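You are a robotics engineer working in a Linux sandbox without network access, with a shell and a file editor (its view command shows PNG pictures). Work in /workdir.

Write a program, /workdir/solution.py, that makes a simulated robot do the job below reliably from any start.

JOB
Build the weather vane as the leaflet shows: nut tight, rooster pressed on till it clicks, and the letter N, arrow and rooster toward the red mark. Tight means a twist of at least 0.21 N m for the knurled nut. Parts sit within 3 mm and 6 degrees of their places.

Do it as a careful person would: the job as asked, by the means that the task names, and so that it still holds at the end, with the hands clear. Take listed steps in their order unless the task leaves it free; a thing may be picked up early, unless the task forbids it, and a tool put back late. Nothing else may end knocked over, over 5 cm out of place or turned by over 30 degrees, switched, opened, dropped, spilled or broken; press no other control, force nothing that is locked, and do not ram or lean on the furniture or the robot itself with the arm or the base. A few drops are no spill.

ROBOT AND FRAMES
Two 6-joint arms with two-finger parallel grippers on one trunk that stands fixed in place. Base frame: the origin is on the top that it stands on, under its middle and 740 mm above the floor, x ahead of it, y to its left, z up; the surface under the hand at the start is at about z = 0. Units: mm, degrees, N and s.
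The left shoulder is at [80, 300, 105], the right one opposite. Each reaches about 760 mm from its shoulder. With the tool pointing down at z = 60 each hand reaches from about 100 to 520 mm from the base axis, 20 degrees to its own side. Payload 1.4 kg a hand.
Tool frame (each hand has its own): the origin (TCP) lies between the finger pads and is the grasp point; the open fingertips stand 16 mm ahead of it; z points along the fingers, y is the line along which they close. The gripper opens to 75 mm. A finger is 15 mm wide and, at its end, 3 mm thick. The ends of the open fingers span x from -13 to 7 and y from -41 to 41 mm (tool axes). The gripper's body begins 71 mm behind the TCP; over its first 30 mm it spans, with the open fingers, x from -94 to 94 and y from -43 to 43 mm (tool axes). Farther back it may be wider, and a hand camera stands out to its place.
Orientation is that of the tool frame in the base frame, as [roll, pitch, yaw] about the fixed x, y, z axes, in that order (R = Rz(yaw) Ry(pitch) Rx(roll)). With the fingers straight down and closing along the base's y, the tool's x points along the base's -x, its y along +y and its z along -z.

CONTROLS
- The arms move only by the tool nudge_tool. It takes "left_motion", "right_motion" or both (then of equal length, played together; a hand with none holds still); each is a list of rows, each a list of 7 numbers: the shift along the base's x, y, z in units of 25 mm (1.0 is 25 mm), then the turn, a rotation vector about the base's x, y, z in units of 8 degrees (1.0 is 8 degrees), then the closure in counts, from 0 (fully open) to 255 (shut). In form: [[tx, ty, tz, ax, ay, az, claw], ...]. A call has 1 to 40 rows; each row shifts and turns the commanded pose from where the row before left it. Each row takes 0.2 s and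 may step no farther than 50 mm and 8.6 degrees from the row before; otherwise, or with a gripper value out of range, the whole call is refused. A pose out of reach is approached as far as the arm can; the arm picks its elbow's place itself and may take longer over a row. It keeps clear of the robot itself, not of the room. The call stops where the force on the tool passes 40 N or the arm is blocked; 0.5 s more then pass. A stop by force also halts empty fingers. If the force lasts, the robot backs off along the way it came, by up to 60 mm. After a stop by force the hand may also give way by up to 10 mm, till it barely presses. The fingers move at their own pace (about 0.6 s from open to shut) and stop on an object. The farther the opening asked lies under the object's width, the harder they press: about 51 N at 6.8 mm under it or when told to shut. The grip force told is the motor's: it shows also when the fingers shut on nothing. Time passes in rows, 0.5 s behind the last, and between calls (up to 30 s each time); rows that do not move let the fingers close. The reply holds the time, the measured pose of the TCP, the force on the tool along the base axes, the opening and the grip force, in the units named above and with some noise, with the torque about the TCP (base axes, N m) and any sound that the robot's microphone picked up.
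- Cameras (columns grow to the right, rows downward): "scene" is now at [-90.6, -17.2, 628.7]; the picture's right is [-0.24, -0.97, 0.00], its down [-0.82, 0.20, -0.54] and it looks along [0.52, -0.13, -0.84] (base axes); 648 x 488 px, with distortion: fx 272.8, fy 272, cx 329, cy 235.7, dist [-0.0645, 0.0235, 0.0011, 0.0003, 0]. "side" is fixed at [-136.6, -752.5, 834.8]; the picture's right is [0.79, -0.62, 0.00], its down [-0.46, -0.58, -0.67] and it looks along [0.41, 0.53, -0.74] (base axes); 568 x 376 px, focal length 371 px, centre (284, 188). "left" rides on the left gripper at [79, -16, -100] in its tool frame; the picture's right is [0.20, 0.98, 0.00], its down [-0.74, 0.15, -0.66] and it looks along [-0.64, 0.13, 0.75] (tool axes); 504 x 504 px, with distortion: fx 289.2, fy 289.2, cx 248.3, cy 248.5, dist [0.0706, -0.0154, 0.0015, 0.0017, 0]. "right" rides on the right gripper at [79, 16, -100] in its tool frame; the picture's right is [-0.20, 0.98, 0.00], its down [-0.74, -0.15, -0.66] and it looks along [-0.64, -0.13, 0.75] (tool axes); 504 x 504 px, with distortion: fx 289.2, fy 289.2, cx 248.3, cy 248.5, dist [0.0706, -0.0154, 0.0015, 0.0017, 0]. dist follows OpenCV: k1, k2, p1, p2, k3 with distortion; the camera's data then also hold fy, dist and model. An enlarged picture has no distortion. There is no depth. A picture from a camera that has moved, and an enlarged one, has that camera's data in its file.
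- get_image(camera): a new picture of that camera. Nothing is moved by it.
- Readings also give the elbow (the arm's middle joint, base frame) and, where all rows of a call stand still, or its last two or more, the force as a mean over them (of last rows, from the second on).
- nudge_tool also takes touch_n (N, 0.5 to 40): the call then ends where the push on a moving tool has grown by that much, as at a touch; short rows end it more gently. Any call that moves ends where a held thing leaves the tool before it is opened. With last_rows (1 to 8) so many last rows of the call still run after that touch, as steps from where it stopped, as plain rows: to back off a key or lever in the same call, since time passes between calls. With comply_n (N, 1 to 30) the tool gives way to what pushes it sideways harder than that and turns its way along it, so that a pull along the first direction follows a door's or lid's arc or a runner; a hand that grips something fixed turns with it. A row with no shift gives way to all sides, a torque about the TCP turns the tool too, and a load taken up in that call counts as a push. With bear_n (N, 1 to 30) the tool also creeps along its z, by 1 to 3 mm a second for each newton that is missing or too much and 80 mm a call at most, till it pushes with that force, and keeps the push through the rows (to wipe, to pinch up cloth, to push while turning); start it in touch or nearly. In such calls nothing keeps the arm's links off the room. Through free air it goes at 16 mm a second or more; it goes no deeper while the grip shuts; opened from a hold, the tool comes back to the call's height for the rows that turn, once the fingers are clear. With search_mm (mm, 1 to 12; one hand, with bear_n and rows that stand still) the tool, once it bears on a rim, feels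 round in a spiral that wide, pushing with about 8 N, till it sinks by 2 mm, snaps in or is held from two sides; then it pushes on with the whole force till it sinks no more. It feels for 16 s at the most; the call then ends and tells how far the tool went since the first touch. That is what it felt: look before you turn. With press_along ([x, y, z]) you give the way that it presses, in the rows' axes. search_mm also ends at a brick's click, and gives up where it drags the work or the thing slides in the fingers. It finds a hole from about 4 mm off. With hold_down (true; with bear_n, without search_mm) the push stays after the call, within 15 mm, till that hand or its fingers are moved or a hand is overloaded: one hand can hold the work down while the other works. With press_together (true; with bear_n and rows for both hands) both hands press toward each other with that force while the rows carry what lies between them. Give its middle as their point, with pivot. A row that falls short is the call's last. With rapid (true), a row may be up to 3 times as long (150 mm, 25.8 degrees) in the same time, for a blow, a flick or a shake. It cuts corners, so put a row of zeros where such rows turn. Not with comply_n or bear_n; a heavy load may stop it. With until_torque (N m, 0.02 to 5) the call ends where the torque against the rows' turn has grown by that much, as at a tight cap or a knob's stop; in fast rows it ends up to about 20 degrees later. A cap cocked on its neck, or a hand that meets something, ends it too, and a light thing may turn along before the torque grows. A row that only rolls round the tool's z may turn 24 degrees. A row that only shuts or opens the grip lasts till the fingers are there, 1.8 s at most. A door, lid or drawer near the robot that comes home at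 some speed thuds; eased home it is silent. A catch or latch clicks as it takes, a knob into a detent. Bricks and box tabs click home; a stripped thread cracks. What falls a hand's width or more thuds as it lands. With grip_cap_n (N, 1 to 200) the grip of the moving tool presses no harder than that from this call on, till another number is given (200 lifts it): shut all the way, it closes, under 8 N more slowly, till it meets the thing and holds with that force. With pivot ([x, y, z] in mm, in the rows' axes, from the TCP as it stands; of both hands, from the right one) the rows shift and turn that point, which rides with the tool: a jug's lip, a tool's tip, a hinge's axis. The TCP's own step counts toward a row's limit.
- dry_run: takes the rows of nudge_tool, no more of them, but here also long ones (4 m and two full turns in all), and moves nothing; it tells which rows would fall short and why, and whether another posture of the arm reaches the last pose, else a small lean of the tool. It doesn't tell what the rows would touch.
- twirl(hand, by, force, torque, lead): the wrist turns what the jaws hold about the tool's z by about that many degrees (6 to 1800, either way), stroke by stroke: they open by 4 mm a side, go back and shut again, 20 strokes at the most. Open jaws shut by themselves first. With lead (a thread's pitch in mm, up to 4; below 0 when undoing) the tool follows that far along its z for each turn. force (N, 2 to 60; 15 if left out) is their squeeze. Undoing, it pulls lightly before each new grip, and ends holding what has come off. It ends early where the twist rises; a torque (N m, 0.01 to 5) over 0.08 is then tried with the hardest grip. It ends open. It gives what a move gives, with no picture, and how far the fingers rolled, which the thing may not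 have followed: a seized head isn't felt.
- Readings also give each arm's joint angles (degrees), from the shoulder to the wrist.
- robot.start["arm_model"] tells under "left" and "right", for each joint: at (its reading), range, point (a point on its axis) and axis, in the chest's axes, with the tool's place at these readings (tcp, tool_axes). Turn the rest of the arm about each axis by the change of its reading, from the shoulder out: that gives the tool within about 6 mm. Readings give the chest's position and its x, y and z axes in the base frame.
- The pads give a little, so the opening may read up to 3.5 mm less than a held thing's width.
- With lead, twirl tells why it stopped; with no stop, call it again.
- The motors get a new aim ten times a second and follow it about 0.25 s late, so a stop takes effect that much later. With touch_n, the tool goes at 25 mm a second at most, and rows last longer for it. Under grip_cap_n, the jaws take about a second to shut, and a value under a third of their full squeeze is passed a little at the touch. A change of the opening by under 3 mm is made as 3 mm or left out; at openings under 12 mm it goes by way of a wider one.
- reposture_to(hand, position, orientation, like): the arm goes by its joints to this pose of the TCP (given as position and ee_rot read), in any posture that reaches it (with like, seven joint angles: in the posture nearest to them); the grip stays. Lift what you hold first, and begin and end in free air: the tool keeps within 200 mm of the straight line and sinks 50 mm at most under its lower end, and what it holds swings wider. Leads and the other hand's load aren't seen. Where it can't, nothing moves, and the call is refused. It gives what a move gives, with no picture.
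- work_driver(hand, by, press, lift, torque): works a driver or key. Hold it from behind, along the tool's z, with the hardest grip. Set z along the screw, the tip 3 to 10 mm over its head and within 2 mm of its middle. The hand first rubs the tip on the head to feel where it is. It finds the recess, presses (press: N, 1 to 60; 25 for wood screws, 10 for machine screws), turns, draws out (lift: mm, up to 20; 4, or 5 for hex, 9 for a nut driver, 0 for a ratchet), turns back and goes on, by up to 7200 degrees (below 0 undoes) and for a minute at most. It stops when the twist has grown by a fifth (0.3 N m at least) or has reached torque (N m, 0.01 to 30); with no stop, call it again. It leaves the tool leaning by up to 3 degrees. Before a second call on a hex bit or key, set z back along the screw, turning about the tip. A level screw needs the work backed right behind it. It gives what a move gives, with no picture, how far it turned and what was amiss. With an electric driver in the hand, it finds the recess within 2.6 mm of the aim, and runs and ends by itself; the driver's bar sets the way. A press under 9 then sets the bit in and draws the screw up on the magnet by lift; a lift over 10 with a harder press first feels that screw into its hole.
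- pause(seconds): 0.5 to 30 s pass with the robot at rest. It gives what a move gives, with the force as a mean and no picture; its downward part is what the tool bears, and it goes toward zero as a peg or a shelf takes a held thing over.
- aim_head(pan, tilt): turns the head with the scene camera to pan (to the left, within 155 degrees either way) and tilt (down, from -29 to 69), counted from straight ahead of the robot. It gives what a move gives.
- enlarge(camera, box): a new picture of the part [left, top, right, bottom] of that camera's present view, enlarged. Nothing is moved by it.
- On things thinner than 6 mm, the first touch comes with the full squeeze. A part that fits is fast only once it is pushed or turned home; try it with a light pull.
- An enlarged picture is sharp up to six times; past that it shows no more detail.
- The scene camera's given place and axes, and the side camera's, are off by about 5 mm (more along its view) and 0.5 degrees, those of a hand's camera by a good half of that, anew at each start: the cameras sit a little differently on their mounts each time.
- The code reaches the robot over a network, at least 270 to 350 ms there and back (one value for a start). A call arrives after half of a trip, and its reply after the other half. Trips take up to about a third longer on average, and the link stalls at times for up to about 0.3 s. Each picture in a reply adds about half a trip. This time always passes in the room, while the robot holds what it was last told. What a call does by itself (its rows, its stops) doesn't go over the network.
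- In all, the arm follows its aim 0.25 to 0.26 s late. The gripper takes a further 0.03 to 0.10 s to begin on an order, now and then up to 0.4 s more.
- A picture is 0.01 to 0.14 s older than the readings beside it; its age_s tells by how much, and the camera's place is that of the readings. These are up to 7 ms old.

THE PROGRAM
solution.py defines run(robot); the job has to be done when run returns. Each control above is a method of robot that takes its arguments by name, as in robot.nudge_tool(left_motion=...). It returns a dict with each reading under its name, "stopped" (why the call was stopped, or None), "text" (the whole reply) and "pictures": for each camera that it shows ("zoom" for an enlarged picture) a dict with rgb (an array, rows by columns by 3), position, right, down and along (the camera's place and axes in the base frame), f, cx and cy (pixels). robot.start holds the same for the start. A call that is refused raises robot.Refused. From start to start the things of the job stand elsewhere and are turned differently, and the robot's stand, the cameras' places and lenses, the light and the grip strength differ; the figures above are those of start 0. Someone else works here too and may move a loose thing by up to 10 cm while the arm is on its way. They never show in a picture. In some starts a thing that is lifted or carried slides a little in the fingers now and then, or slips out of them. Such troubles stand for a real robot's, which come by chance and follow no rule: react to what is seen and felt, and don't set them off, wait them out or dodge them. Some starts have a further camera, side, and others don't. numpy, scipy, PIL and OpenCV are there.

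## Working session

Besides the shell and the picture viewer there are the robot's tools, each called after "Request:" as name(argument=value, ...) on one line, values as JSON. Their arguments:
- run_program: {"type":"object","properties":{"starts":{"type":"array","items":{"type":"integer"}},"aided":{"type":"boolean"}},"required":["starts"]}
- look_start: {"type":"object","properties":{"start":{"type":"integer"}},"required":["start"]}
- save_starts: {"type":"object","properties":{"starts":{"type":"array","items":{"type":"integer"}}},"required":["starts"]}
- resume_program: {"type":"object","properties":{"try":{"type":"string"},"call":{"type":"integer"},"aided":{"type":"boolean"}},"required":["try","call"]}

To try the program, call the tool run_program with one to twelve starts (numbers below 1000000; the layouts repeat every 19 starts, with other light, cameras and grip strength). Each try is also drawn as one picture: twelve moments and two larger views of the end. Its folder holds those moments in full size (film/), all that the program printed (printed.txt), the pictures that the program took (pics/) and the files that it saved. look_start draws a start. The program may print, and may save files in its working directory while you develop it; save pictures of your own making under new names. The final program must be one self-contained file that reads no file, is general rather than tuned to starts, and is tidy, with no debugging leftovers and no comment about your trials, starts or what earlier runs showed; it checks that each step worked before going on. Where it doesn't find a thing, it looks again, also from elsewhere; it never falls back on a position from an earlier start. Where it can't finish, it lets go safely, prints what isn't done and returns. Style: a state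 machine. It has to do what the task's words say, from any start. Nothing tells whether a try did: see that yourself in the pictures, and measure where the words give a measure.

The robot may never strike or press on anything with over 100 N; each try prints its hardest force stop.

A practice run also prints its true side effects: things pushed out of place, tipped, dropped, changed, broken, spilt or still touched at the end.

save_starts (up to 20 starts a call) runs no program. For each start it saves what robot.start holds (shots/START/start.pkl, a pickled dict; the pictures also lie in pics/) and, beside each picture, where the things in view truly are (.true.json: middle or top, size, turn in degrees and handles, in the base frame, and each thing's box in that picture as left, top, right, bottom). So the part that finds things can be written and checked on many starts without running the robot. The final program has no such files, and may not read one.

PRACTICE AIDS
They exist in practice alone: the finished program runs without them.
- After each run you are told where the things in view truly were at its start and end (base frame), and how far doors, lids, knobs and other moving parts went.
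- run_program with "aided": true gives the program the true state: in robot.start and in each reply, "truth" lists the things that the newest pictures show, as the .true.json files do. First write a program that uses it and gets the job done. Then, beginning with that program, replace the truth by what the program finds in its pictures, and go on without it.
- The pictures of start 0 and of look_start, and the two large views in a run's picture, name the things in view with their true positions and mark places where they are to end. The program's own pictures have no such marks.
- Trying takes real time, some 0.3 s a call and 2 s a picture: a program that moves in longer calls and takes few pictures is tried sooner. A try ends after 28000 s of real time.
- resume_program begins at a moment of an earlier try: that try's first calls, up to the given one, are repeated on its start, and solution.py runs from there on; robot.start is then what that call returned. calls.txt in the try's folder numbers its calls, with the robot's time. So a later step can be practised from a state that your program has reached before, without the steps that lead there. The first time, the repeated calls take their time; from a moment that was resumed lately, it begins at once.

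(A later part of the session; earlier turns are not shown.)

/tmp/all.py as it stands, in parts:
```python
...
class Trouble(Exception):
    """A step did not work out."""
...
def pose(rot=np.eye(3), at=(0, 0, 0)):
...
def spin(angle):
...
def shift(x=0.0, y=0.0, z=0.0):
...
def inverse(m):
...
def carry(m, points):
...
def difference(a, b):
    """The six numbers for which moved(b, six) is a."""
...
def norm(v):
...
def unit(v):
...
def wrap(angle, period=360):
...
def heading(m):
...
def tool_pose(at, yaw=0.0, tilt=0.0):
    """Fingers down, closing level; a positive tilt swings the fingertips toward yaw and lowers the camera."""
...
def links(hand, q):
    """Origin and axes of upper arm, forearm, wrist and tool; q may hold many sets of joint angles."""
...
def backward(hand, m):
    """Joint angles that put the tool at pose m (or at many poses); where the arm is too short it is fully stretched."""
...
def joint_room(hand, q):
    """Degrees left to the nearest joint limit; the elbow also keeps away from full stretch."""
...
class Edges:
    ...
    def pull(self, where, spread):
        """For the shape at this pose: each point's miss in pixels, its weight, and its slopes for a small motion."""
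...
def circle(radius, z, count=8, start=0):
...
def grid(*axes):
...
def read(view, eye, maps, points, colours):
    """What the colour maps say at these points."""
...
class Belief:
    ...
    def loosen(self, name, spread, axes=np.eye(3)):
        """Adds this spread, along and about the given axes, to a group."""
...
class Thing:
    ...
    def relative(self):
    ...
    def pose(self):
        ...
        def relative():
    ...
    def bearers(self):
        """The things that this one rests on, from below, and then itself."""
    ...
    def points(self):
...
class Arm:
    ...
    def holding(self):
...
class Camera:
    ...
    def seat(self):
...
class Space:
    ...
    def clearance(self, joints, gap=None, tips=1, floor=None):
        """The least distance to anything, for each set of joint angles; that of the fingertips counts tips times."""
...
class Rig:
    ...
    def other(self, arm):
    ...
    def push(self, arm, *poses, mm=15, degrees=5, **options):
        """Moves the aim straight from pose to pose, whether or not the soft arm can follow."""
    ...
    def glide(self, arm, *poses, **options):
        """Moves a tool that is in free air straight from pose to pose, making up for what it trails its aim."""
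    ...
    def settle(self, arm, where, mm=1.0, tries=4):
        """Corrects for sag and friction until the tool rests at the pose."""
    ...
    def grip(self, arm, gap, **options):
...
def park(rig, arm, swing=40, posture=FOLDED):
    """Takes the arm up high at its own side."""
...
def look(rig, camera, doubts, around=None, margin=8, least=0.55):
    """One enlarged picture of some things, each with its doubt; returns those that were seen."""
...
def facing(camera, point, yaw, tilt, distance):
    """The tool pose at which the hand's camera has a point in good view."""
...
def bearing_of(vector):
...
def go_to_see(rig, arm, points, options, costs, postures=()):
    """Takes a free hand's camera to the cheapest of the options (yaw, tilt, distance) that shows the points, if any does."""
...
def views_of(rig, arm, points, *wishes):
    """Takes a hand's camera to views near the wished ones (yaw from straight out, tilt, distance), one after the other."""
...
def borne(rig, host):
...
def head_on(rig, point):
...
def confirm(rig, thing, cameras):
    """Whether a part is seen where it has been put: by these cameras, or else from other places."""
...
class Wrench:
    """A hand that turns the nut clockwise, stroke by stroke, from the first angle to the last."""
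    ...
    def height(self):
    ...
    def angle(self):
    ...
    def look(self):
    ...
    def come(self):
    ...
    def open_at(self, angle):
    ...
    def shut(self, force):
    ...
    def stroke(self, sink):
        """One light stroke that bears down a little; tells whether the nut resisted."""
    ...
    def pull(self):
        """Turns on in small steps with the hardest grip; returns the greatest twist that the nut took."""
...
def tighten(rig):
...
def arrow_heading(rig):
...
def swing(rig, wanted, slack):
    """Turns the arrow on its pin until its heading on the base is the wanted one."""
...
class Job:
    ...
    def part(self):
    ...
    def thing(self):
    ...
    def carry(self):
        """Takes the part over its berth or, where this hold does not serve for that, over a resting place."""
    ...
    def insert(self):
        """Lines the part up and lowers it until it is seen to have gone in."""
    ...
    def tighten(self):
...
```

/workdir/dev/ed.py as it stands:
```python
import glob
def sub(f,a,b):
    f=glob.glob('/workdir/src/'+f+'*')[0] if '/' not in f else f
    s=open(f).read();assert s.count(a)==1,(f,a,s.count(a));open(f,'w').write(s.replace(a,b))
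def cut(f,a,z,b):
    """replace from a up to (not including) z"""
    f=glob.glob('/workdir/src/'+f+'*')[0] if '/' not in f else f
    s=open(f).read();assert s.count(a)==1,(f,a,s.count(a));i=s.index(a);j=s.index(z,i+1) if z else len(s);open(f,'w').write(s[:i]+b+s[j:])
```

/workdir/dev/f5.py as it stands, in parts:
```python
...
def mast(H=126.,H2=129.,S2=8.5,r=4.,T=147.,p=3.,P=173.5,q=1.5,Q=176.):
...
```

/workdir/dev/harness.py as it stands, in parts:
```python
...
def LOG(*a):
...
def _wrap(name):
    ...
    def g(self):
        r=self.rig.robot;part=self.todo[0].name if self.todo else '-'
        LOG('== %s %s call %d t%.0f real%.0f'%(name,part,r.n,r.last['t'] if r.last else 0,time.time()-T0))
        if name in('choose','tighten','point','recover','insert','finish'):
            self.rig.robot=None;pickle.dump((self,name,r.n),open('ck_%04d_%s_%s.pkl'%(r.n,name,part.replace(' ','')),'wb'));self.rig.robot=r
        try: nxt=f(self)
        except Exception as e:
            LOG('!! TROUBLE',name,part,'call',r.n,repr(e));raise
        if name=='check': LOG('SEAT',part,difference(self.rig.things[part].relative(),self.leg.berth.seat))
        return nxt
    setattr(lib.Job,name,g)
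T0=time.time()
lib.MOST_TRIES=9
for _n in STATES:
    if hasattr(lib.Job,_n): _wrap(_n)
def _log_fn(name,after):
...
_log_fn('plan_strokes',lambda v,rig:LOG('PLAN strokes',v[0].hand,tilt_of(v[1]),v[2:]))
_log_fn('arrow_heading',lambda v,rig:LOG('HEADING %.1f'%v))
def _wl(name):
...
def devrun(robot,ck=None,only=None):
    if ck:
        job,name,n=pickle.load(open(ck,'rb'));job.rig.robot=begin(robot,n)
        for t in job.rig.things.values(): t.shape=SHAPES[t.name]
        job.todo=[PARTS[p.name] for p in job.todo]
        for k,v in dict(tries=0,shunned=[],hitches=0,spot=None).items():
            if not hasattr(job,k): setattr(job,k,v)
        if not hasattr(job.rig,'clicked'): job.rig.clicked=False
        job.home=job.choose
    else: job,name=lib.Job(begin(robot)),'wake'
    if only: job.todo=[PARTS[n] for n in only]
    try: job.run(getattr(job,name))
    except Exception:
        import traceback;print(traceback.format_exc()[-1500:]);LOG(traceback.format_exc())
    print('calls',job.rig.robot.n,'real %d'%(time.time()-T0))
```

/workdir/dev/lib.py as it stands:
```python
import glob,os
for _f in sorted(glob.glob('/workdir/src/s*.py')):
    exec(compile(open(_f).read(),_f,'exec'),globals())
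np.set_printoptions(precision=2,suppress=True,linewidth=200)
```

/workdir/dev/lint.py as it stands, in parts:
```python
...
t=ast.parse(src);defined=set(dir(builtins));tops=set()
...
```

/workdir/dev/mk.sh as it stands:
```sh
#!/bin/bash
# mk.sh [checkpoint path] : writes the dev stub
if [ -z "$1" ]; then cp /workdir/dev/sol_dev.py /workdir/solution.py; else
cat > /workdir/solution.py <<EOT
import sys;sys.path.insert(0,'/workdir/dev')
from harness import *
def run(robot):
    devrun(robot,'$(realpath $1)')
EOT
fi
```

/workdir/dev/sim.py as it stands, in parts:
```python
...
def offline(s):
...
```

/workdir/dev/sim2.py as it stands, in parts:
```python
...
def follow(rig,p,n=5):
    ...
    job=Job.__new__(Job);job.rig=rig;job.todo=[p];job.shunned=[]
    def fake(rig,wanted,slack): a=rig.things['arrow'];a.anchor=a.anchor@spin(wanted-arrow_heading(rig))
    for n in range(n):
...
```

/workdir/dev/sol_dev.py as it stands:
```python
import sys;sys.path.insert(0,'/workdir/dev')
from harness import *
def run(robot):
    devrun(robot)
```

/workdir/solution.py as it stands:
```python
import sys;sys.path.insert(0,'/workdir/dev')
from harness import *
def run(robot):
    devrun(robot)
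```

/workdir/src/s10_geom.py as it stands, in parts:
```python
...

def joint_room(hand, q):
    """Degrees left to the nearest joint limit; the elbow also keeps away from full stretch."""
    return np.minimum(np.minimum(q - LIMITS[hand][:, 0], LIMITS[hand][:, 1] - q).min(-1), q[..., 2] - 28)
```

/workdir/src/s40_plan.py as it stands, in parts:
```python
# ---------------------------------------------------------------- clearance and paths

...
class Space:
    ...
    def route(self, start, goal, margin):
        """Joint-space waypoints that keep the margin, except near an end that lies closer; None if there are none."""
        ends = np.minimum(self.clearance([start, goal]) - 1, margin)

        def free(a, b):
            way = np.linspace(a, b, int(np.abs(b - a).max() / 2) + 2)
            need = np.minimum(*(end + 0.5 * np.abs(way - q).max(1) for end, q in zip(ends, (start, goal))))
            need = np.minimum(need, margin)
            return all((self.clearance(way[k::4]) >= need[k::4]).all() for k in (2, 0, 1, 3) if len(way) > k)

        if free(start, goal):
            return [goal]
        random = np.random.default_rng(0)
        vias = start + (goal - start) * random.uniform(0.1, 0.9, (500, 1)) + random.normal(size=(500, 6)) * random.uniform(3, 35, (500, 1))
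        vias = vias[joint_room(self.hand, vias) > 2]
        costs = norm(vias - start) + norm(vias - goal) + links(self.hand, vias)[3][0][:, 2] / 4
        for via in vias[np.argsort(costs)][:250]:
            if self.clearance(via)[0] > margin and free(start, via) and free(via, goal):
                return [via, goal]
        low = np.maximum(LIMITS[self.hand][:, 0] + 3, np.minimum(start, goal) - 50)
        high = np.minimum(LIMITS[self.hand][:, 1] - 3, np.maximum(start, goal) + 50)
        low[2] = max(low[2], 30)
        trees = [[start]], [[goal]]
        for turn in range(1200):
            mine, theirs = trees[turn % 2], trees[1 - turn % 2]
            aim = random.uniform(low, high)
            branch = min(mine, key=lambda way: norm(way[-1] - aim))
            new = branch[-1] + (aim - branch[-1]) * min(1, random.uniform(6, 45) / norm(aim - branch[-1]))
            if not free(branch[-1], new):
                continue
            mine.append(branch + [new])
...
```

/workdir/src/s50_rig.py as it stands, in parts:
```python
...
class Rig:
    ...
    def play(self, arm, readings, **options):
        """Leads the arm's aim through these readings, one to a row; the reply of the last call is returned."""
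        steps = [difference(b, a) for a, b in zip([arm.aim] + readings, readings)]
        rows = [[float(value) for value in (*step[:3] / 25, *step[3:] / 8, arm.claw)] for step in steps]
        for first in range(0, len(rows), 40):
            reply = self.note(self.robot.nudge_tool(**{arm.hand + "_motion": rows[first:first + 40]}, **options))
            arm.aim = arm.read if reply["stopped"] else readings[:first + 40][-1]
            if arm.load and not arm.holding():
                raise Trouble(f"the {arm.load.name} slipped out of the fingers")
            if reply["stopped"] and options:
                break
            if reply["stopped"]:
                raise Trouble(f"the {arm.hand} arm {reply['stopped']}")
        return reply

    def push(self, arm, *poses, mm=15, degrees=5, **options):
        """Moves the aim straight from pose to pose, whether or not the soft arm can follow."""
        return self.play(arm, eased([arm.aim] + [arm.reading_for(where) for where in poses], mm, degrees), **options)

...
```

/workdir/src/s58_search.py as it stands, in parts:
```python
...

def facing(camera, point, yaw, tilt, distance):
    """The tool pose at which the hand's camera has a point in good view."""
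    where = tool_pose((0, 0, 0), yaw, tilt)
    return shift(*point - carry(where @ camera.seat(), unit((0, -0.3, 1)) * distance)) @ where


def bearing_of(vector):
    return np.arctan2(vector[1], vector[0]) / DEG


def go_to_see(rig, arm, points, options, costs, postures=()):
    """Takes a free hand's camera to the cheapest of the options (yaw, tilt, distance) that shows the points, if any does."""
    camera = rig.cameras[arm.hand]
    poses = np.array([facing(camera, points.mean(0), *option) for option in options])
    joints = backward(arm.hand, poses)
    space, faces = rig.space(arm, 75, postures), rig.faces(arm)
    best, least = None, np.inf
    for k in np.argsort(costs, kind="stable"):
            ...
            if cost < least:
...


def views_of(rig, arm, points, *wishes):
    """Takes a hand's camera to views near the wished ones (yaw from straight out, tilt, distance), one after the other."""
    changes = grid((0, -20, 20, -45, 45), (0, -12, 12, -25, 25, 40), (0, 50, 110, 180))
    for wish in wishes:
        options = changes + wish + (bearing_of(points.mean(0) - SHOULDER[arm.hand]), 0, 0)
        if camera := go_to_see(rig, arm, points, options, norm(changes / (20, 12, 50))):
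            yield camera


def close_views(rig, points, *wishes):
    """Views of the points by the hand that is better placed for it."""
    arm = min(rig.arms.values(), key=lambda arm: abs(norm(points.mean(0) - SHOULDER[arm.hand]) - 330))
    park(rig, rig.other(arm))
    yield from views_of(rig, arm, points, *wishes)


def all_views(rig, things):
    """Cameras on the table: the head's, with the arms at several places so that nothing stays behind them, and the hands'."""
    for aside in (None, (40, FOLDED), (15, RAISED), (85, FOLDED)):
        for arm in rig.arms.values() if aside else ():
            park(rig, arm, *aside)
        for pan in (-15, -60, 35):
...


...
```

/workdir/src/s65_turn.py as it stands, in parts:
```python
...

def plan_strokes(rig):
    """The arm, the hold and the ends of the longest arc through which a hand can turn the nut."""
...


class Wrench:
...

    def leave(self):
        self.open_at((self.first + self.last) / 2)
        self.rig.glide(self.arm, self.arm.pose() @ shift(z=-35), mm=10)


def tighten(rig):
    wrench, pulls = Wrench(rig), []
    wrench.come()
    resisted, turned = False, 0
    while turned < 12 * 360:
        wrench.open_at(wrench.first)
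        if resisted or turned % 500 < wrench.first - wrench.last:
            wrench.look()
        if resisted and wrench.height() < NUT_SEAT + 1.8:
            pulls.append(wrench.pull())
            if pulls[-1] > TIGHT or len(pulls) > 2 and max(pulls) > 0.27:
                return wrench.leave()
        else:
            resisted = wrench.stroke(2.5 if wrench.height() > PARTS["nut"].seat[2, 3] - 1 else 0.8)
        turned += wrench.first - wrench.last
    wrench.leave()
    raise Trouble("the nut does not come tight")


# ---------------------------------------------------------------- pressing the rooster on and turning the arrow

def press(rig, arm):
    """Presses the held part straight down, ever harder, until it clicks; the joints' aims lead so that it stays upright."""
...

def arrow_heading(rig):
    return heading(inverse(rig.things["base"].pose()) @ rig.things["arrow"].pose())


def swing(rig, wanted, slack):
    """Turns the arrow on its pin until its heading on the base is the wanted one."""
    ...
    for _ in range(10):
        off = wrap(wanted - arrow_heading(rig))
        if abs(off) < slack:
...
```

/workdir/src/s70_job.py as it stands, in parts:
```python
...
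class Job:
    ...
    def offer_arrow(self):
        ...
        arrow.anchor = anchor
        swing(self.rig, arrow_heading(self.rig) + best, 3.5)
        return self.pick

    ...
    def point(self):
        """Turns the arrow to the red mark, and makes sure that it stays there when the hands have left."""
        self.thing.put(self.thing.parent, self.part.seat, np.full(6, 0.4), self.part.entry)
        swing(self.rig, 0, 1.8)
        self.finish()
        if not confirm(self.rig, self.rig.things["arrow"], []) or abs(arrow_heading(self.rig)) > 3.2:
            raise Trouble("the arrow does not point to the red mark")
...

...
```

```bash
cd /workdir && cp -r src src_bak3 && cat > /tmp/e.py <<'EOF'
import sys;sys.path.insert(0,'/workdir/dev')
from ed import *
cut('s10','def joint_room(',None,'''def joint_room(hand, q):
    """Degrees left to the nearest joint limit; the elbow keeps away from full stretch, the wrist from over the shoulder."""
    limbs, pitches = np.array([UPPER_ARM, FOREARM, -WRIST]), np.cumsum(q[..., 1:4], -1) * DEG
    out = np.cos(pitches) @ limbs[:, 0] + np.sin(pitches) @ limbs[:, 2]
    return np.min([(q - LIMITS[hand][:, 0]).min(-1), (LIMITS[hand][:, 1] - q).min(-1), q[..., 2] - 28, out / 3 - 8], 0)


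''')
sub('s40','''        ends = np.minimum(self.clearance([start, goal]) - 1, margin)
''','''        ends = np.minimum(self.clearance([start, goal]) - 1, margin)
        room = min(joint_room(self.hand, np.array([start, goal])).min() - 0.5, 5)
''')
sub('s40','''            need = np.minimum(*(end + 0.5 * np.abs(way - q).max(1) for end, q in zip(ends, (start, goal))))
            need = np.minimum(need, margin)
            return all((self.clearance(way[k::4]) >= need[k::4]).all() for k in (2, 0, 1, 3) if len(way) > k)
''','''            need = np.minimum(*(end + 0.5 * np.abs(way - q).max(1) for end, q in zip(ends, (start, goal))))
            need = np.minimum(need, margin)
            return joint_room(self.hand, way).min() > room and all(
                (self.clearance(way[k::4]) >= need[k::4]).all() for k in (2, 0, 1, 3) if len(way) > k)
''')
sub('s40','vias = vias[joint_room(self.hand, vias) > 2]','vias = vias[joint_room(self.hand, vias) > 6]')
sub('s40','''        low = np.maximum(LIMITS[self.hand][:, 0] + 3, np.minimum(start, goal) - 50)
        high = np.minimum(LIMITS[self.hand][:, 1] - 3, np.maximum(start, goal) + 50)
        low[2] = max(low[2], 30)
''','''        low = np.maximum(LIMITS[self.hand][:, 0] + 6, np.minimum(start, goal) - 50)
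        high = np.minimum(LIMITS[self.hand][:, 1] - 6, np.maximum(start, goal) + 50)
''')
cut('s50','''            arm.aim = arm.read if reply["stopped"]''','    def push(','''            stopped = reply["stopped"] or "out of reach" in reply["text"] and "at the end of its reach"
            arm.aim = arm.read if stopped else readings[:first + 40][-1]
            if arm.load and not arm.holding():
                raise Trouble(f"the {arm.load.name} slipped out of the fingers")
            if stopped and (options or not reply["stopped"] and norm(difference(readings[-1], arm.read)) < 8):
                break
            if stopped:
                raise Trouble(f"the {arm.hand} arm stopped: {stopped}")
        return reply

''')
cut('s58','def facing(','def bearing_of','''def facing(camera, point, yaw, tilt, distance, roll=0):
    """The tool pose at which the hand's camera has a point in good view."""
    where = tool_pose((0, 0, 0), yaw, tilt) @ spin(roll)
    return shift(*point - carry(where @ camera.seat(), unit((0, -0.3, 1)) * distance)) @ where


''')
cut('s58','def views_of(','def all_views','''def views_of(rig, arm, points, *wishes):
    """Takes a hand's camera to views near the wished ones (yaw from straight out, tilt, distance), one after the other."""
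    changes = np.vstack([grid((0, -20, 20, -45, 45), (0, -12, 12, -25, 25, 40), (0, 50, 110, 180), 0),
                         grid((-60, -30, 0, 30, 60), (0, 15, 30), (-60, 0, 60), (-100, 100))])
    for wish in wishes:
        options = changes + (*wish, 0) + (bearing_of(points.mean(0) - SHOULDER[arm.hand]), 0, 0, 0)
        if camera := go_to_see(rig, arm, points, options, norm(changes / (20, 12, 50, 30))):
            yield camera


def close_views(rig, points, *wishes):
    """Views of the points by the hand that is better placed for it, or else by the other."""
    camera = None
    for arm in sorted(rig.arms.values(), key=lambda arm: abs(norm(points.mean(0) - SHOULDER[arm.hand]) - 370)):
        if camera is None:
            park(rig, rig.other(arm))
            for camera in views_of(rig, arm, points, *wishes):
                yield camera


''')
sub('s58','options (yaw, tilt, distance) that shows','options (for facing) that shows')
EOF
python3 /tmp/e.py && cd dev && cat > /tmp/t.py <<'EOF'
import sys;sys.path.insert(0,'/workdir/dev')
from sim2 import *
import lib
q=np.array([-11,-35,54,14,18,34.]);print(joint_room('left',q),joint_room('left',np.array([40,-25,92,70,0,0.])),joint_room('left',np.array([15,20,45,70,0,0.])))
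for q in np.random.default_rng(0).uniform(-40,100,(3,6)):
    at=links('left',q);w=at[2][0]+at[2][1]@WRIST-SHOULDER['left'];print((rz(-q[0])@w)[0]-20,joint_room('left',q))
rig=offline(7);print({n:t.pose()[:3,3].round() for n,t in rig.things.items() if n in PATTERNS})
got=[]
def trav(arm,where,gap=None,stop_short=False): got.append((arm.hand,backward(arm.hand,where).round()))
rig.travel=trav
lib.park=lambda *a:None
for x in (-50,50,150,250,350,500):
    row=''
    for y in range(-700,701,100):
        got.clear();list(lib.close_views(rig,circle(60,20)+(x,y,0),(0,10,330)))
        row+=(got[0][0][0].upper() if abs(got[0][1][5])<80 else got[0][0][0]) if got else '.'
    print(x,row)
EOF
python3 /tmp/t.py; python3 -c "
import json;d=json.load(open('/workdir/shots/3/pics/000_scene.true.json'));print(str(d)[:900])"; ls /workdir/runs/031_start41 | grep -v ck_
```

```text
-37.380757067673756 18.0 17.0
-275.317526613518 -99.77250887117266
472.69845687317235 -2.9101393302875636
-80.74220411549643 -34.914068038498826
{'base': array([380., 202.,   0.]), 'holder': array([239., 459.,   0.]), 'cross': array([361., -42.,   0.]), 'sleeve': array([247., 175.,   0.]), 'large ball': array([140., 139.,   0.]), 'small ball': array([241.,  97.,   0.]), 'nut': array([ 191., -235.,    0.]), 'arrow': array([489., 394.,   0.]), 'can': array([    0.,     0., -2000.]), 'leaflet': array([ 516., -105.,    0.]), 'stand': array([424., 503.,   0.])}
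-50 r.LLLLLlrRRRlLL
50 ..LLLLLRRRRRlLL
150 ..rLLLLRRRRRlLL
250 RRRrLrLRRlRRlLL
350 RRRRRRRRLLLlLLL
500 RRRRRRRRLLLLLLL
{'time_s': 0.0, 'things': [{'name': 'vane mast', 'centre': [279.0, 31.0, 115.0], 'size': [28.0, 28.0, 208.0], 'yaw': -41.0, 'tilt': 0, 'foot_top_z': [11.0, 219.0], 'box': [223, 220, 253, 280]}, {'name': 'spacer sleeve', 'centre': [210.0, -169.0, 13.0], 'size': [28.0, 28.0, 25.0], 'yaw': -178.0, 'tilt': 0, 'foot_top_z': [0.0, 25.0], 'box': [339, 273, 353, 289]}, {'name': 'large copper ball', 'centre': [688.0, -493.0, 25.0], 'size': [56.0, 56.0, 50.0], 'yaw': -100.0, 'tilt': 0, 'foot_top_z': [0.0, 50.0], 'box': [382, 116, 397, 131]}, {'name': 'compass cross', 'centre': [571.0, -286.0, 12.0], 'size': [188.0, 188.0, 24.0], 'yaw': 120.0, 'tilt': 0, 'foot_top_z': [0.0, 24.0], 'box': [314, 147, 368, 186]}, {'name': 'north letter', 'centre': [137.0, 35.0, 41.0], 'size': [30.0, 7.0, 56.0], 'yaw': -41.0, 'tilt': 0, 'foot_top_z': [13.0, 69.0], 'box': [250, 325, 264, 348]}, {'name': 'east letter', '
calls.txt
film
film.png
log.txt
m
ov
pics
printed.txt
solution.py
```

```bash
cd /workdir && cat > /tmp/e.py <<'EOF'
import sys;sys.path.insert(0,'/workdir/dev')
from ed import *
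sub('s65','''    def leave(self):
        self.open_at((self.first + self.last) / 2)
        self.rig.glide(self.arm, self.arm.pose() @ shift(z=-35), mm=10)
''','''    def square_up(self):
        """Eases the whole vane back through the play of the mast in its socket, until the cross lies square to the base."""
        rig, cross = self.rig, self.rig.things["cross"]
        doubts = {self.mast.parent: None, cross: SWUNG / 3, **dict.fromkeys(borne(rig, cross))}
        for _ in range(4):
            rig.belief.loosen("mast", SWUNG / 4)
            for camera in (head_on(rig, cross.pose()[:3, 3]), rig.cameras[self.arm.hand]):
                look(rig, camera, doubts)
            if abs(off := heading_on_base(rig, cross)) < 0.7:
                return
            rig.settle(self.arm, self.arc(self.angle())[0])
            self.shut(30)
            rig.push(self.arm, *self.arc(self.angle(), self.angle() - np.clip(off, -6, 6)), degrees=1)
            self.mast.anchor = self.mast.anchor @ spin(-off)
            rig.grip(self.arm, self.hold.opening)

    def leave(self):
        self.rig.glide(self.arm, self.arm.pose() @ shift(z=-35), mm=10)
''')
cut('s65','def tighten(rig):','# ------','''def tighten(rig):
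    wrench, pulls = Wrench(rig), [0]
    wrench.come()
    resisted, tight = False, False
    for turned in np.arange(0, 12 * 360, wrench.first - wrench.last):
        wrench.open_at(wrench.first)
        if resisted or turned % 500 < wrench.first - wrench.last:
            wrench.look()
        if resisted and wrench.height() < NUT_SEAT + 1.8:
            pulls.append(wrench.pull())
        else:
            resisted = wrench.stroke(2.5 if wrench.height() > PARTS["nut"].seat[2, 3] - 1 else 0.8)
        if tight := max(pulls) > (TIGHT if len(pulls) < 4 else 0.27):
            break
    wrench.open_at((wrench.first + wrench.last) / 2)
    wrench.square_up()
    wrench.leave()
    if not tight:
        raise Trouble("the nut does not come tight")


''')
sub('s65','    resisted, tight = False, False\n','    resisted = False\n')
cut('s65','def arrow_heading(','def swing(','')
sub('s65','off = wrap(wanted - arrow_heading(rig))','off = wrap(wanted - heading_on_base(rig, arrow))')
sub('s65','''def plan_strokes(rig):''','''def heading_on_base(rig, thing):
    return heading(inverse(rig.things["base"].pose()) @ thing.pose())


def plan_strokes(rig):''')
sub('s70','swing(self.rig, arrow_heading(self.rig) + best, 3.5)','swing(self.rig, heading_on_base(self.rig, arrow) + best, 3.5)')
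sub('s70','''        self.thing.put(self.thing.parent, self.part.seat, np.full(6, 0.4), self.part.entry)
''','''        arrow = self.thing.parent
        self.thing.put(arrow, self.part.seat, np.full(6, 0.4), self.part.entry)
''')
sub('s70','''if not confirm(self.rig, self.rig.things["arrow"], []) or abs(arrow_heading(self.rig)) > 3.2:''','''if not confirm(self.rig, arrow, []) or abs(heading_on_base(self.rig, arrow)) > 3.2:''')
H='/workdir/dev/harness.py'
sub(H,"_log_fn('arrow_heading',lambda v,rig:LOG('HEADING %.1f'%v))","_log_fn('heading_on_base',lambda v,rig,t:LOG('HEADING %s %.1f'%(t.name,v),'call',rig.robot.n))")
sub(H,"            LOG('!! TROUBLE',name,part,'call',r.n,repr(e));raise","""            LOG('!! TROUBLE',name,part,'call',r.n,repr(e))
            if 'nowhere' in repr(e) or self.tries>7: raise RuntimeError('abort: '+repr(e))
            raise""")
sub(H,"        if name=='check': LOG('SEAT',part,difference(self.rig.things[part].relative(),self.leg.berth.seat))","""        hs=lambda:' '.join('%s %.1f'%(n,heading(inverse(self.rig.things['base'].pose())@self.rig.things[n].pose())) for n in('mast','cross','arrow') if self.rig.things[n].bearers()[0].name=='base')
        if name=='check': LOG('SEAT',part,difference(self.rig.things[part].relative(),self.leg.berth.seat),hs())
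        if name in('tighten','finish'): LOG('SEAT --',hs(),'base',self.rig.things['base'].pose()[:3,3].round(1),'%.1f'%heading(self.rig.things['base'].pose()))""")
sub(H,"lib.MOST_TRIES=9\n","")
sub(H,"    print('calls',job.rig.robot.n","    print('base %.1f'%heading(job.rig.things['base'].pose()),'calls',job.rig.robot.n")
s=open('/workdir/dev/sim2.py').read().replace('arrow_heading(rig)',"heading_on_base(rig,rig.things['arrow'])");open('/workdir/dev/sim2.py','w').write(s)
EOF
python3 /tmp/e.py && python3 dev/lint.py && cd dev && (timeout 550 python3 sim2.py 0 1 2 3 4 5 6 7 8 > /tmp/a.txt & timeout 550 python3 sim2.py 9 10 11 12 13 14 15 16 17 18 > /tmp/b.txt; wait; cat /tmp/a.txt /tmp/b.txt)
```

```text
undefined set() unused set() lines 2736 long 7
0 mas:R64/0.3 sle:R46/1.5 lar:L46/1.4 cro:R42/0.4 S:L24/1.9 N:R28/2.8>Re36/0.7 W:R32/0.1 E:Re36/1.6 sma:L50/2.9 nut:R34/0.4 arr:L50/0.8@105 roo:R48/0.3@-45 31.5s
1 mas:R64/0.4 sle:R46/1.5 lar:R46/1.4 cro:R38/0.4 S:L32/0.5 N:Re32/1.6 W:R32/0.1 E:L32/2.7>R32/0.5 sma:R34/0.6 nut:R-26/3.0>R34/0.1 arr:R38/0.7@315 roo:R48/0.3@-59 26.3s
2 mas:R64/0.3 sle:L46/1.5 lar:R-18/4.8>L46/1.4 cro:R46/0.7 S:Le32/1.0 N:L20/3.1>R44/0.5 W:R44/0.4 E:L32/1.0 sma:R42/0.3 nut:R38/0.2 arr:L42/0.9@330 roo:L46/0.9@-119 57.4s
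3 mas:R64/0.2 sle:R46/2.0 lar:R50/1.6 cro:R38/0.4 S:L56/0.8 N:Re36/1.5 W:R32/0.5 E:R24/1.4 sma:R34/0.0 nut:R34/0.1 arr:R38/1.0@270 roo:R48/0.7@-105 32.6s
4 mas:R48/0.6 sle:R46/1.5 lar:R46/1.7 cro:R34/0.3 S:Re32/1.0 N:Re32/1.4 W:R24/0.9 E:R24/0.9 sma:R34/0.1 nut:R34/0.1 arr:R38/0.2@0 roo:R48/0.8@-75 24.1s
5 mas:L64/0.5 sle:R42/1.7 lar:R46/1.4 cro:R38/0.4 S:L48/0.8 N:Re32/1.7 W:R32/0.1 E:L28/2.6>R32/0.4 sma:R34/0.0 nut:R-14/2.5>R34/0.1 arr:L30/2.5>R54/0.3@0 roo:R48/0.3@-75 31.6s
6 mas:R64/0.3 sle:R46/1.5 lar:R46/1.4 cro:R38/0.3 S:Re32/1.1 N:Re36/1.5 W:R32/0.2 E:L28/2.5>R28/0.4 sma:R42/0.8 nut:R34/0.3 arr:R54/0.5@0 roo:R48/0.4@-59 23.6s
7 mas:R72/0.2 sle:L46/1.8 lar:L30/2.0 cro:L38/0.4 S:Le32/1.3 N:Le32/1.8 W:L28/0.2 E:L-12/3.6>L28/0.4 sma:L34/0.0 nut:L34/0.1 arr:L42/0.1@0 roo:L48/0.5@-90 36.5s
8 mas:R64/0.4 sle:R46/1.5 lar:R38/2.1 cro:R38/0.6 S:L36/1.3 N:Re44/2.7 W:R32/0.2 E:Re40/1.0 sma:R-30/4.0>R34/0.0 nut:R34/0.4 arr:R38/0.9@315 roo:R50/0.4@-45 34.5s
9 mas:R64/0.4 sle:R46/1.5 lar:R46/1.4 cro:R42/1.0 S:L40/0.7 N:Re56/1.4 W:R32/0.2 E:Re40/0.9 sma:R34/0.0 nut:R34/0.1 arr:R42/0.9@225 roo:R48/0.4@-59 25.9s
10 mas:R64/0.4 sle:R46/1.6 lar:R46/1.4 cro:R42/0.5 S:L40/0.9 N:Re52/1.5 W:R32/0.2 E:Re36/0.9 sma:R34/0.0 nut:R38/0.4 arr:R38/1.4@225 roo:R48/0.4@-45 26.1s
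11 mas:R64/0.3 sle:R46/1.5 lar:L50/1.6 cro:R42/0.4 S:R36/1.4 N:R28/2.7>Re32/0.6 W:R32/0.1 E:Re32/2.4 sma:R34/0.0 nut:R-14/2.5>R34/0.1 arr:R46/0.2@15 roo:R48/0.3@-45 23.3s
12 mas:L64/0.4 sle:R46/1.5 lar:L46/1.4 cro:L46/0.5 S:L12/3.2>Le32/0.6 N:L32/2.8 W:L36/0.7 E:L32/0.5 sma:R42/0.4 nut:R42/0.2 arr:L42/0.4@345 roo:L44/3.4@-119s-8 27.6s
13 mas:R64/0.4 sle:R46/1.5 lar:R46/1.4 cro:L34/2.6>R42/0.5 S:L36/1.1 N:Re48/1.8 W:R32/0.2 E:Re36/0.8 sma:R34/0.3 nut:R34/0.1 arr:L38/3.5>R42/0.9@240 roo:R56/1.4@-29 24.0s
14 mas:R64/0.3 sle:L46/1.8 lar:R46/1.4 cro:R46/0.5 S:Le32/1.0 N:L20/3.3>R52/0.8 W:R44/0.5 E:L32/1.3 sma:R38/0.3 nut:R38/0.2 arr:L42/0.3@330 roo:L48/1.0@-119 45.9s
15 mas:L64/0.5 sle:L46/1.7 lar:L46/1.4 cro:R46/0.8 S:L8/3.3>Le32/0.5 N:L40/2.6 W:L44/0.9 E:L36/0.7 sma:R42/0.1 nut:R-14/2.5>L38/0.2 arr:L42/0.3@330 roo:L46/3.5@45s4 30.0s
16 mas:R64/0.3 sle:R46/1.6 lar:L46/1.4 cro:R46/0.8 S:Le24/1.6 N:L4/3.2>Re36/0.4 W:R44/0.4 E:L36/0.9 sma:L38/0.0 nut:R38/0.2 arr:L42/0.7@120 roo:L46/2.1@-119 22.8s
17 mas:R64/0.3 sle:L46/1.5 lar:R46/1.5 cro:R42/0.4 S:L4/3.1>L40/0.3 N:R32/3.0>Re32/0.5 W:R32/0.1 E:Re36/1.4 sma:R34/0.0 nut:R34/0.1 arr:L50/1.0@315 roo:R48/0.3@-45 29.0s
18 mas:R64/0.1 sle:R46/1.6 lar:R46/1.8 cro:R38/0.4 S:R32/1.9 N:R28/2.7>Re32/0.7 W:R32/0.1 E:L28/2.8>R28/0.4 sma:R34/0.1 nut:R26/2.2 arr:R54/0.7@0 roo:R48/0.2@-59 28.1s
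```

```bash
cd /workdir && dev/mk.sh
```

```text
(no output)
```

Request:
run_program(starts=[45,38,39,40])

```text
start 45: the program ran to its end; ended at 1264 s after 625 calls; force stops 0; side effects: none; picture: runs/032_start45/film.png
truly, at the start (base frame, mm): vane mast middle [268.0, 372.0, 115.0], turned -101.0 degrees; spacer sleeve middle [247.0, 175.0, 13.0], turned 52.0 degrees; large copper ball middle [140.0, 139.0, 25.0], turned -111.0 degrees; compass cross middle [361.0, -42.0, 12.0], turned -90.0 degrees; north letter middle [200.0, 497.0, 41.0], turned -101.0 degrees; east letter middle [178.0, 379.0, 41.0], turned -101.0 degrees; south letter middle [211.0, 556.0, 41.0], turned -101.0 degrees; west letter middle [189.0, 438.0, 41.0], turned -101.0 degrees; small copper ball middle [241.0, 97.0, 16.0], turned 46.0 degrees; vane arrow middle [490.0, 387.0, 23.0], turned -80.0 degrees; knurled nut middle [191.0, -235.0, 7.0], turned 118.0 degrees; copper rooster middle [294.0, 509.0, 70.0], turned -101.0 degrees; letter holder middle [239.0, 459.0, 22.0], turned -101.0 degrees; weather vane leaflet middle [606.0, -110.0, 133.0], turned -93.0 degrees; arrow stand middle [424.0, 503.0, 16.0], turned -71.0 degrees
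truly, at the end (base frame, mm): vane mast middle [390.0, 200.0, 128.0], turned -89.0 degrees; spacer sleeve middle [389.0, 200.0, 73.0], turned 108.0 degrees; large copper ball middle [390.0, 200.0, 111.0], turned -122.0 degrees; compass cross middle [390.0, 200.0, 148.0], turned 0.0 degrees; north letter middle [390.0, 115.0, 169.0], turned -91.0 degrees; east letter middle [305.0, 200.0, 169.0], turned 0.0 degrees; south letter middle [390.0, 285.0, 169.0], turned -90.0 degrees; west letter middle [475.0, 200.0, 169.0], turned -179.0 degrees; small copper ball middle [389.0, 200.0, 176.0], turned 69.0 degrees; vane arrow middle [390.0, 193.0, 229.0], turned -89.0 degrees; knurled nut middle [390.0, 200.0, 199.0], turned 158.0 degrees; copper rooster middle [390.0, 209.0, 296.0], turned -89.0 degrees; letter holder middle [239.0, 459.0, 22.0], turned -101.0 degrees; arrow stand middle [424.0, 503.0, 16.0], turned -71.0 degrees
base -90.0 calls 625 real 1335

start 38: the program ran to its end; ended at 1426 s after 764 calls; force stops 0; side effects: none; picture: runs/032_start38/film.png
truly, at the start (base frame, mm): vane mast middle [314.0, 95.0, 115.0], turned -99.0 degrees; spacer sleeve middle [161.0, 5.0, 13.0], turned 146.0 degrees; large copper ball middle [164.0, -115.0, 25.0], turned 89.0 degrees; compass cross middle [379.0, -433.0, 12.0], turned -101.0 degrees; north letter middle [242.0, 217.0, 41.0], turned -99.0 degrees; east letter middle [224.0, 99.0, 41.0], turned -99.0 degrees; south letter middle [251.0, 276.0, 41.0], turned -99.0 degrees; west letter middle [233.0, 158.0, 41.0], turned -99.0 degrees; small copper ball middle [157.0, -261.0, 16.0], turned 141.0 degrees; vane arrow middle [534.0, 23.0, 23.0], turned 82.0 degrees; knurled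 nut middle [52.0, -500.0, 7.0], turned 145.0 degrees; copper rooster middle [335.0, 232.0, 70.0], turned -99.0 degrees; arrow stand middle [450.0, 170.0, 16.0], turned -90.0 degrees; letter holder middle [282.0, 181.0, 22.0], turned -99.0 degrees; weather vane leaflet middle [632.0, -455.0, 133.0], turned -96.0 degrees; porch watering can middle [690.0, 300.0, 151.0], turned -85.0 degrees
truly, at the end (base frame, mm): vane mast middle [340.0, -100.0, 128.0], turned -178.0 degrees; spacer sleeve middle [340.0, -100.0, 73.0], turned 138.0 degrees; large copper ball middle [341.0, -100.0, 111.0], turned 113.0 degrees; compass cross middle [340.0, -100.0, 148.0], turned -90.0 degrees; north letter middle [339.0, -185.0, 169.0], turned -91.0 degrees; east letter middle [255.0, -99.0, 169.0], turned 0.0 degrees; south letter middle [341.0, -15.0, 169.0], turned -91.0 degrees; west letter middle [425.0, -101.0, 169.0], turned 180.0 degrees; small copper ball middle [341.0, -100.0, 176.0], turned -137.0 degrees; vane arrow middle [341.0, -106.0, 229.0], turned -89.0 degrees; knurled nut middle [340.0, -100.0, 199.0], turned -63.0 degrees; copper rooster middle [340.0, -91.0, 296.0], turned -88.0 degrees; letter holder middle [282.0, 181.0, 22.0], turned -99.0 degrees; weather vane leaflet middle [632.0, -455.0, 133.0], turned -96.0 degrees
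pick: the N slipped out of the fingers
base -89.8 calls 764 real 1581

start 39: the program ran to its end; ended at 704 s after 384 calls; force stops 0; side effects: none; picture: runs/032_start39/film.png
truly, at the start (base frame, mm): vane mast middle [368.0, 27.0, 115.0], turned -89.0 degrees; spacer sleeve middle [454.0, -526.0, 13.0], turned 82.0 degrees; large copper ball middle [286.0, -545.0, 25.0], turned -94.0 degrees; compass cross middle [388.0, -345.0, 12.0], turned 13.0 degrees; north letter middle [276.0, 136.0, 41.0], turned -89.0 degrees; east letter middle [278.0, 16.0, 41.0], turned -89.0 degrees; south letter middle [276.0, 196.0, 41.0], turned -89.0 degrees; west letter middle [277.0, 76.0, 41.0], turned -89.0 degrees; small copper ball middle [175.0, -184.0, 16.0], turned -115.0 degrees; vane arrow middle [174.0, 195.0, 23.0], turned -77.0 degrees; knurled nut middle [165.0, -302.0, 7.0], turned -73.0 degrees; copper rooster middle [366.0, 166.0, 70.0], turned -89.0 degrees; arrow stand middle [450.0, 120.0, 16.0], turned -90.0 degrees; letter holder middle [322.0, 106.0, 22.0], turned -89.0 degrees; weather vane leaflet middle [634.0, -453.0, 133.0], turned -93.0 degrees; porch watering can middle [690.0, 250.0, 151.0], turned -85.0 degrees
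truly, at the end (base frame, mm): vane mast middle [340.0, -150.0, 128.0], turned -180.0 degrees; spacer sleeve middle [340.0, -149.0, 74.0], turned 146.0 degrees; large copper ball middle [340.0, -149.0, 111.0], turned -24.0 degrees; compass cross middle [340.0, -150.0, 148.0], turned 2.0 degrees; north letter middle [344.0, -235.0, 169.0], turned -88.0 degrees; east letter middle [255.0, -153.0, 169.0], turned 1.0 degrees; south letter middle [338.0, -65.0, 170.0], turned -87.0 degrees; west letter middle [426.0, -147.0, 169.0], turned -179.0 degrees; small copper ball middle [253.0, -165.0, 16.0], turned 130.0 degrees; vane arrow middle [174.0, 195.0, 23.0], turned -77.0 degrees; knurled nut middle [165.0, -302.0, 7.0], turned -73.0 degrees; copper rooster middle [366.0, 166.0, 70.0], turned -89.0 degrees; letter holder middle [322.0, 106.0, 22.0], turned -89.0 degrees; arrow stand middle [450.0, 120.0, 16.0], turned -90.0 degrees
carry: the cross slipped out of the fingers
carry: the small ball slipped out of the fingers
pick: no hand can bring the small ball to its place
pick: something is in the way of the right hand
pick: something is in the way of the right hand
Traceback (most recent call last):
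  File "/workdir/dev/harness.py", line 70, in g
    try: nxt=f(self)
             ~^^^^^^
  File "/workdir/src/s70_job.py", line 117, in pick
    reach_for(rig, thing, self.leg)
    ~~~~~~~~~^^^^^^^^^^^^^^^^^^^^^^
  File "/workdir/dev/harness.py", line 92, in _reach
    def _reach(rig,thing,leg): _plan(leg);return _rf(rig,thing,leg)
                                                 ~~~^^^^^^^^^^^^^^^
  File "/workdir/dev/harness.py", line 86, in g
    v=f(*a,**k);after(v,*a,**k);return v
  File "/workdir/src/s60_skills.py", line 45, in reach_for
    rig.settle(arm, thing.pose() @ tool, 1.4)
    ~~~~~~~~~~^^^^^^^^^^^^^^^^^^^^^^^^^^^^^^^
  File "/workdir/src/s50_rig.py", line 88, in settle
    raise Trouble(f"something is in the way of the {arm.hand} hand")
lib.Trouble: something is in the way of the right hand

During handling of the above exception, another exception occurred:

Traceback (most recent call last):
  File "/workdir/dev/harness.py", line 117, in devrun
    try: job.run(getattr(job,name))
         ~~~~~~~^^^^^^^^^^^^^^^^^^^
  File "/workdir/src/s70_job.py", line 21, in run
    state = state()
  File "/workdir/dev/harness.py", line 73, in g
    if 'nowhere' in repr(e) or self.tries>7: raise RuntimeError('abort: '+repr(e))
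                                             ^^^^^^^^^^^^^^^^^^^^^^^^^^^^^^^^^^^^^
RuntimeError: abort: Trouble('something is in the way of the right hand')

base -90.4 calls 384 real 667

start 40: the program ran to its end; ended at 1379 s after 752 calls; force stops 0; side effects: none; picture: runs/032_start40/film.png
truly, at the start (base frame, mm): vane mast middle [355.0, 221.0, 115.0], turned -100.0 degrees; spacer sleeve middle [550.0, 65.0, 13.0], turned -175.0 degrees; large copper ball middle [116.0, -426.0, 25.0], turned 173.0 degrees; compass cross middle [353.0, -260.0, 12.0], turned -10.0 degrees; north letter middle [285.0, 345.0, 41.0], turned -100.0 degrees; east letter middle [264.0, 226.0, 41.0], turned -100.0 degrees; south letter middle [295.0, 404.0, 41.0], turned -100.0 degrees; west letter middle [275.0, 285.0, 41.0], turned -100.0 degrees; small copper ball middle [537.0, -60.0, 16.0], turned 86.0 degrees; vane arrow middle [548.0, 236.0, 24.0], turned -122.0 degrees; knurled nut middle [455.0, -481.0, 7.0], turned 153.0 degrees; copper rooster middle [378.0, 358.0, 70.0], turned -100.0 degrees; letter holder middle [324.0, 307.0, 22.0], turned -100.0 degrees; arrow stand middle [527.0, 189.0, 16.0], turned -105.0 degrees; weather vane leaflet middle [667.0, -368.0, 133.0], turned -92.0 degrees; porch watering can middle [740.0, 400.0, 151.0], turned -85.0 degrees
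truly, at the end (base frame, mm): vane mast middle [390.0, 0.0, 128.0], turned -179.0 degrees; spacer sleeve middle [390.0, -1.0, 73.0], turned 163.0 degrees; large copper ball middle [390.0, 0.0, 111.0], turned -74.0 degrees; compass cross middle [390.0, 0.0, 148.0], turned 0.0 degrees; north letter middle [391.0, -85.0, 169.0], turned -90.0 degrees; east letter middle [306.0, 0.0, 169.0], turned 0.0 degrees; south letter middle [390.0, 84.0, 169.0], turned -90.0 degrees; west letter middle [475.0, 0.0, 169.0], turned -180.0 degrees; small copper ball middle [391.0, 0.0, 176.0], turned 159.0 degrees; vane arrow middle [390.0, -7.0, 229.0], turned -90.0 degrees; knurled nut middle [390.0, 0.0, 199.0], turned -150.0 degrees; copper rooster middle [390.0, 9.0, 296.0], turned -90.0 degrees; letter holder middle [323.0, 308.0, 22.0], turned -100.0 degrees
pick: the small ball is not where it was
base -91.3 calls 752 real 1421
```

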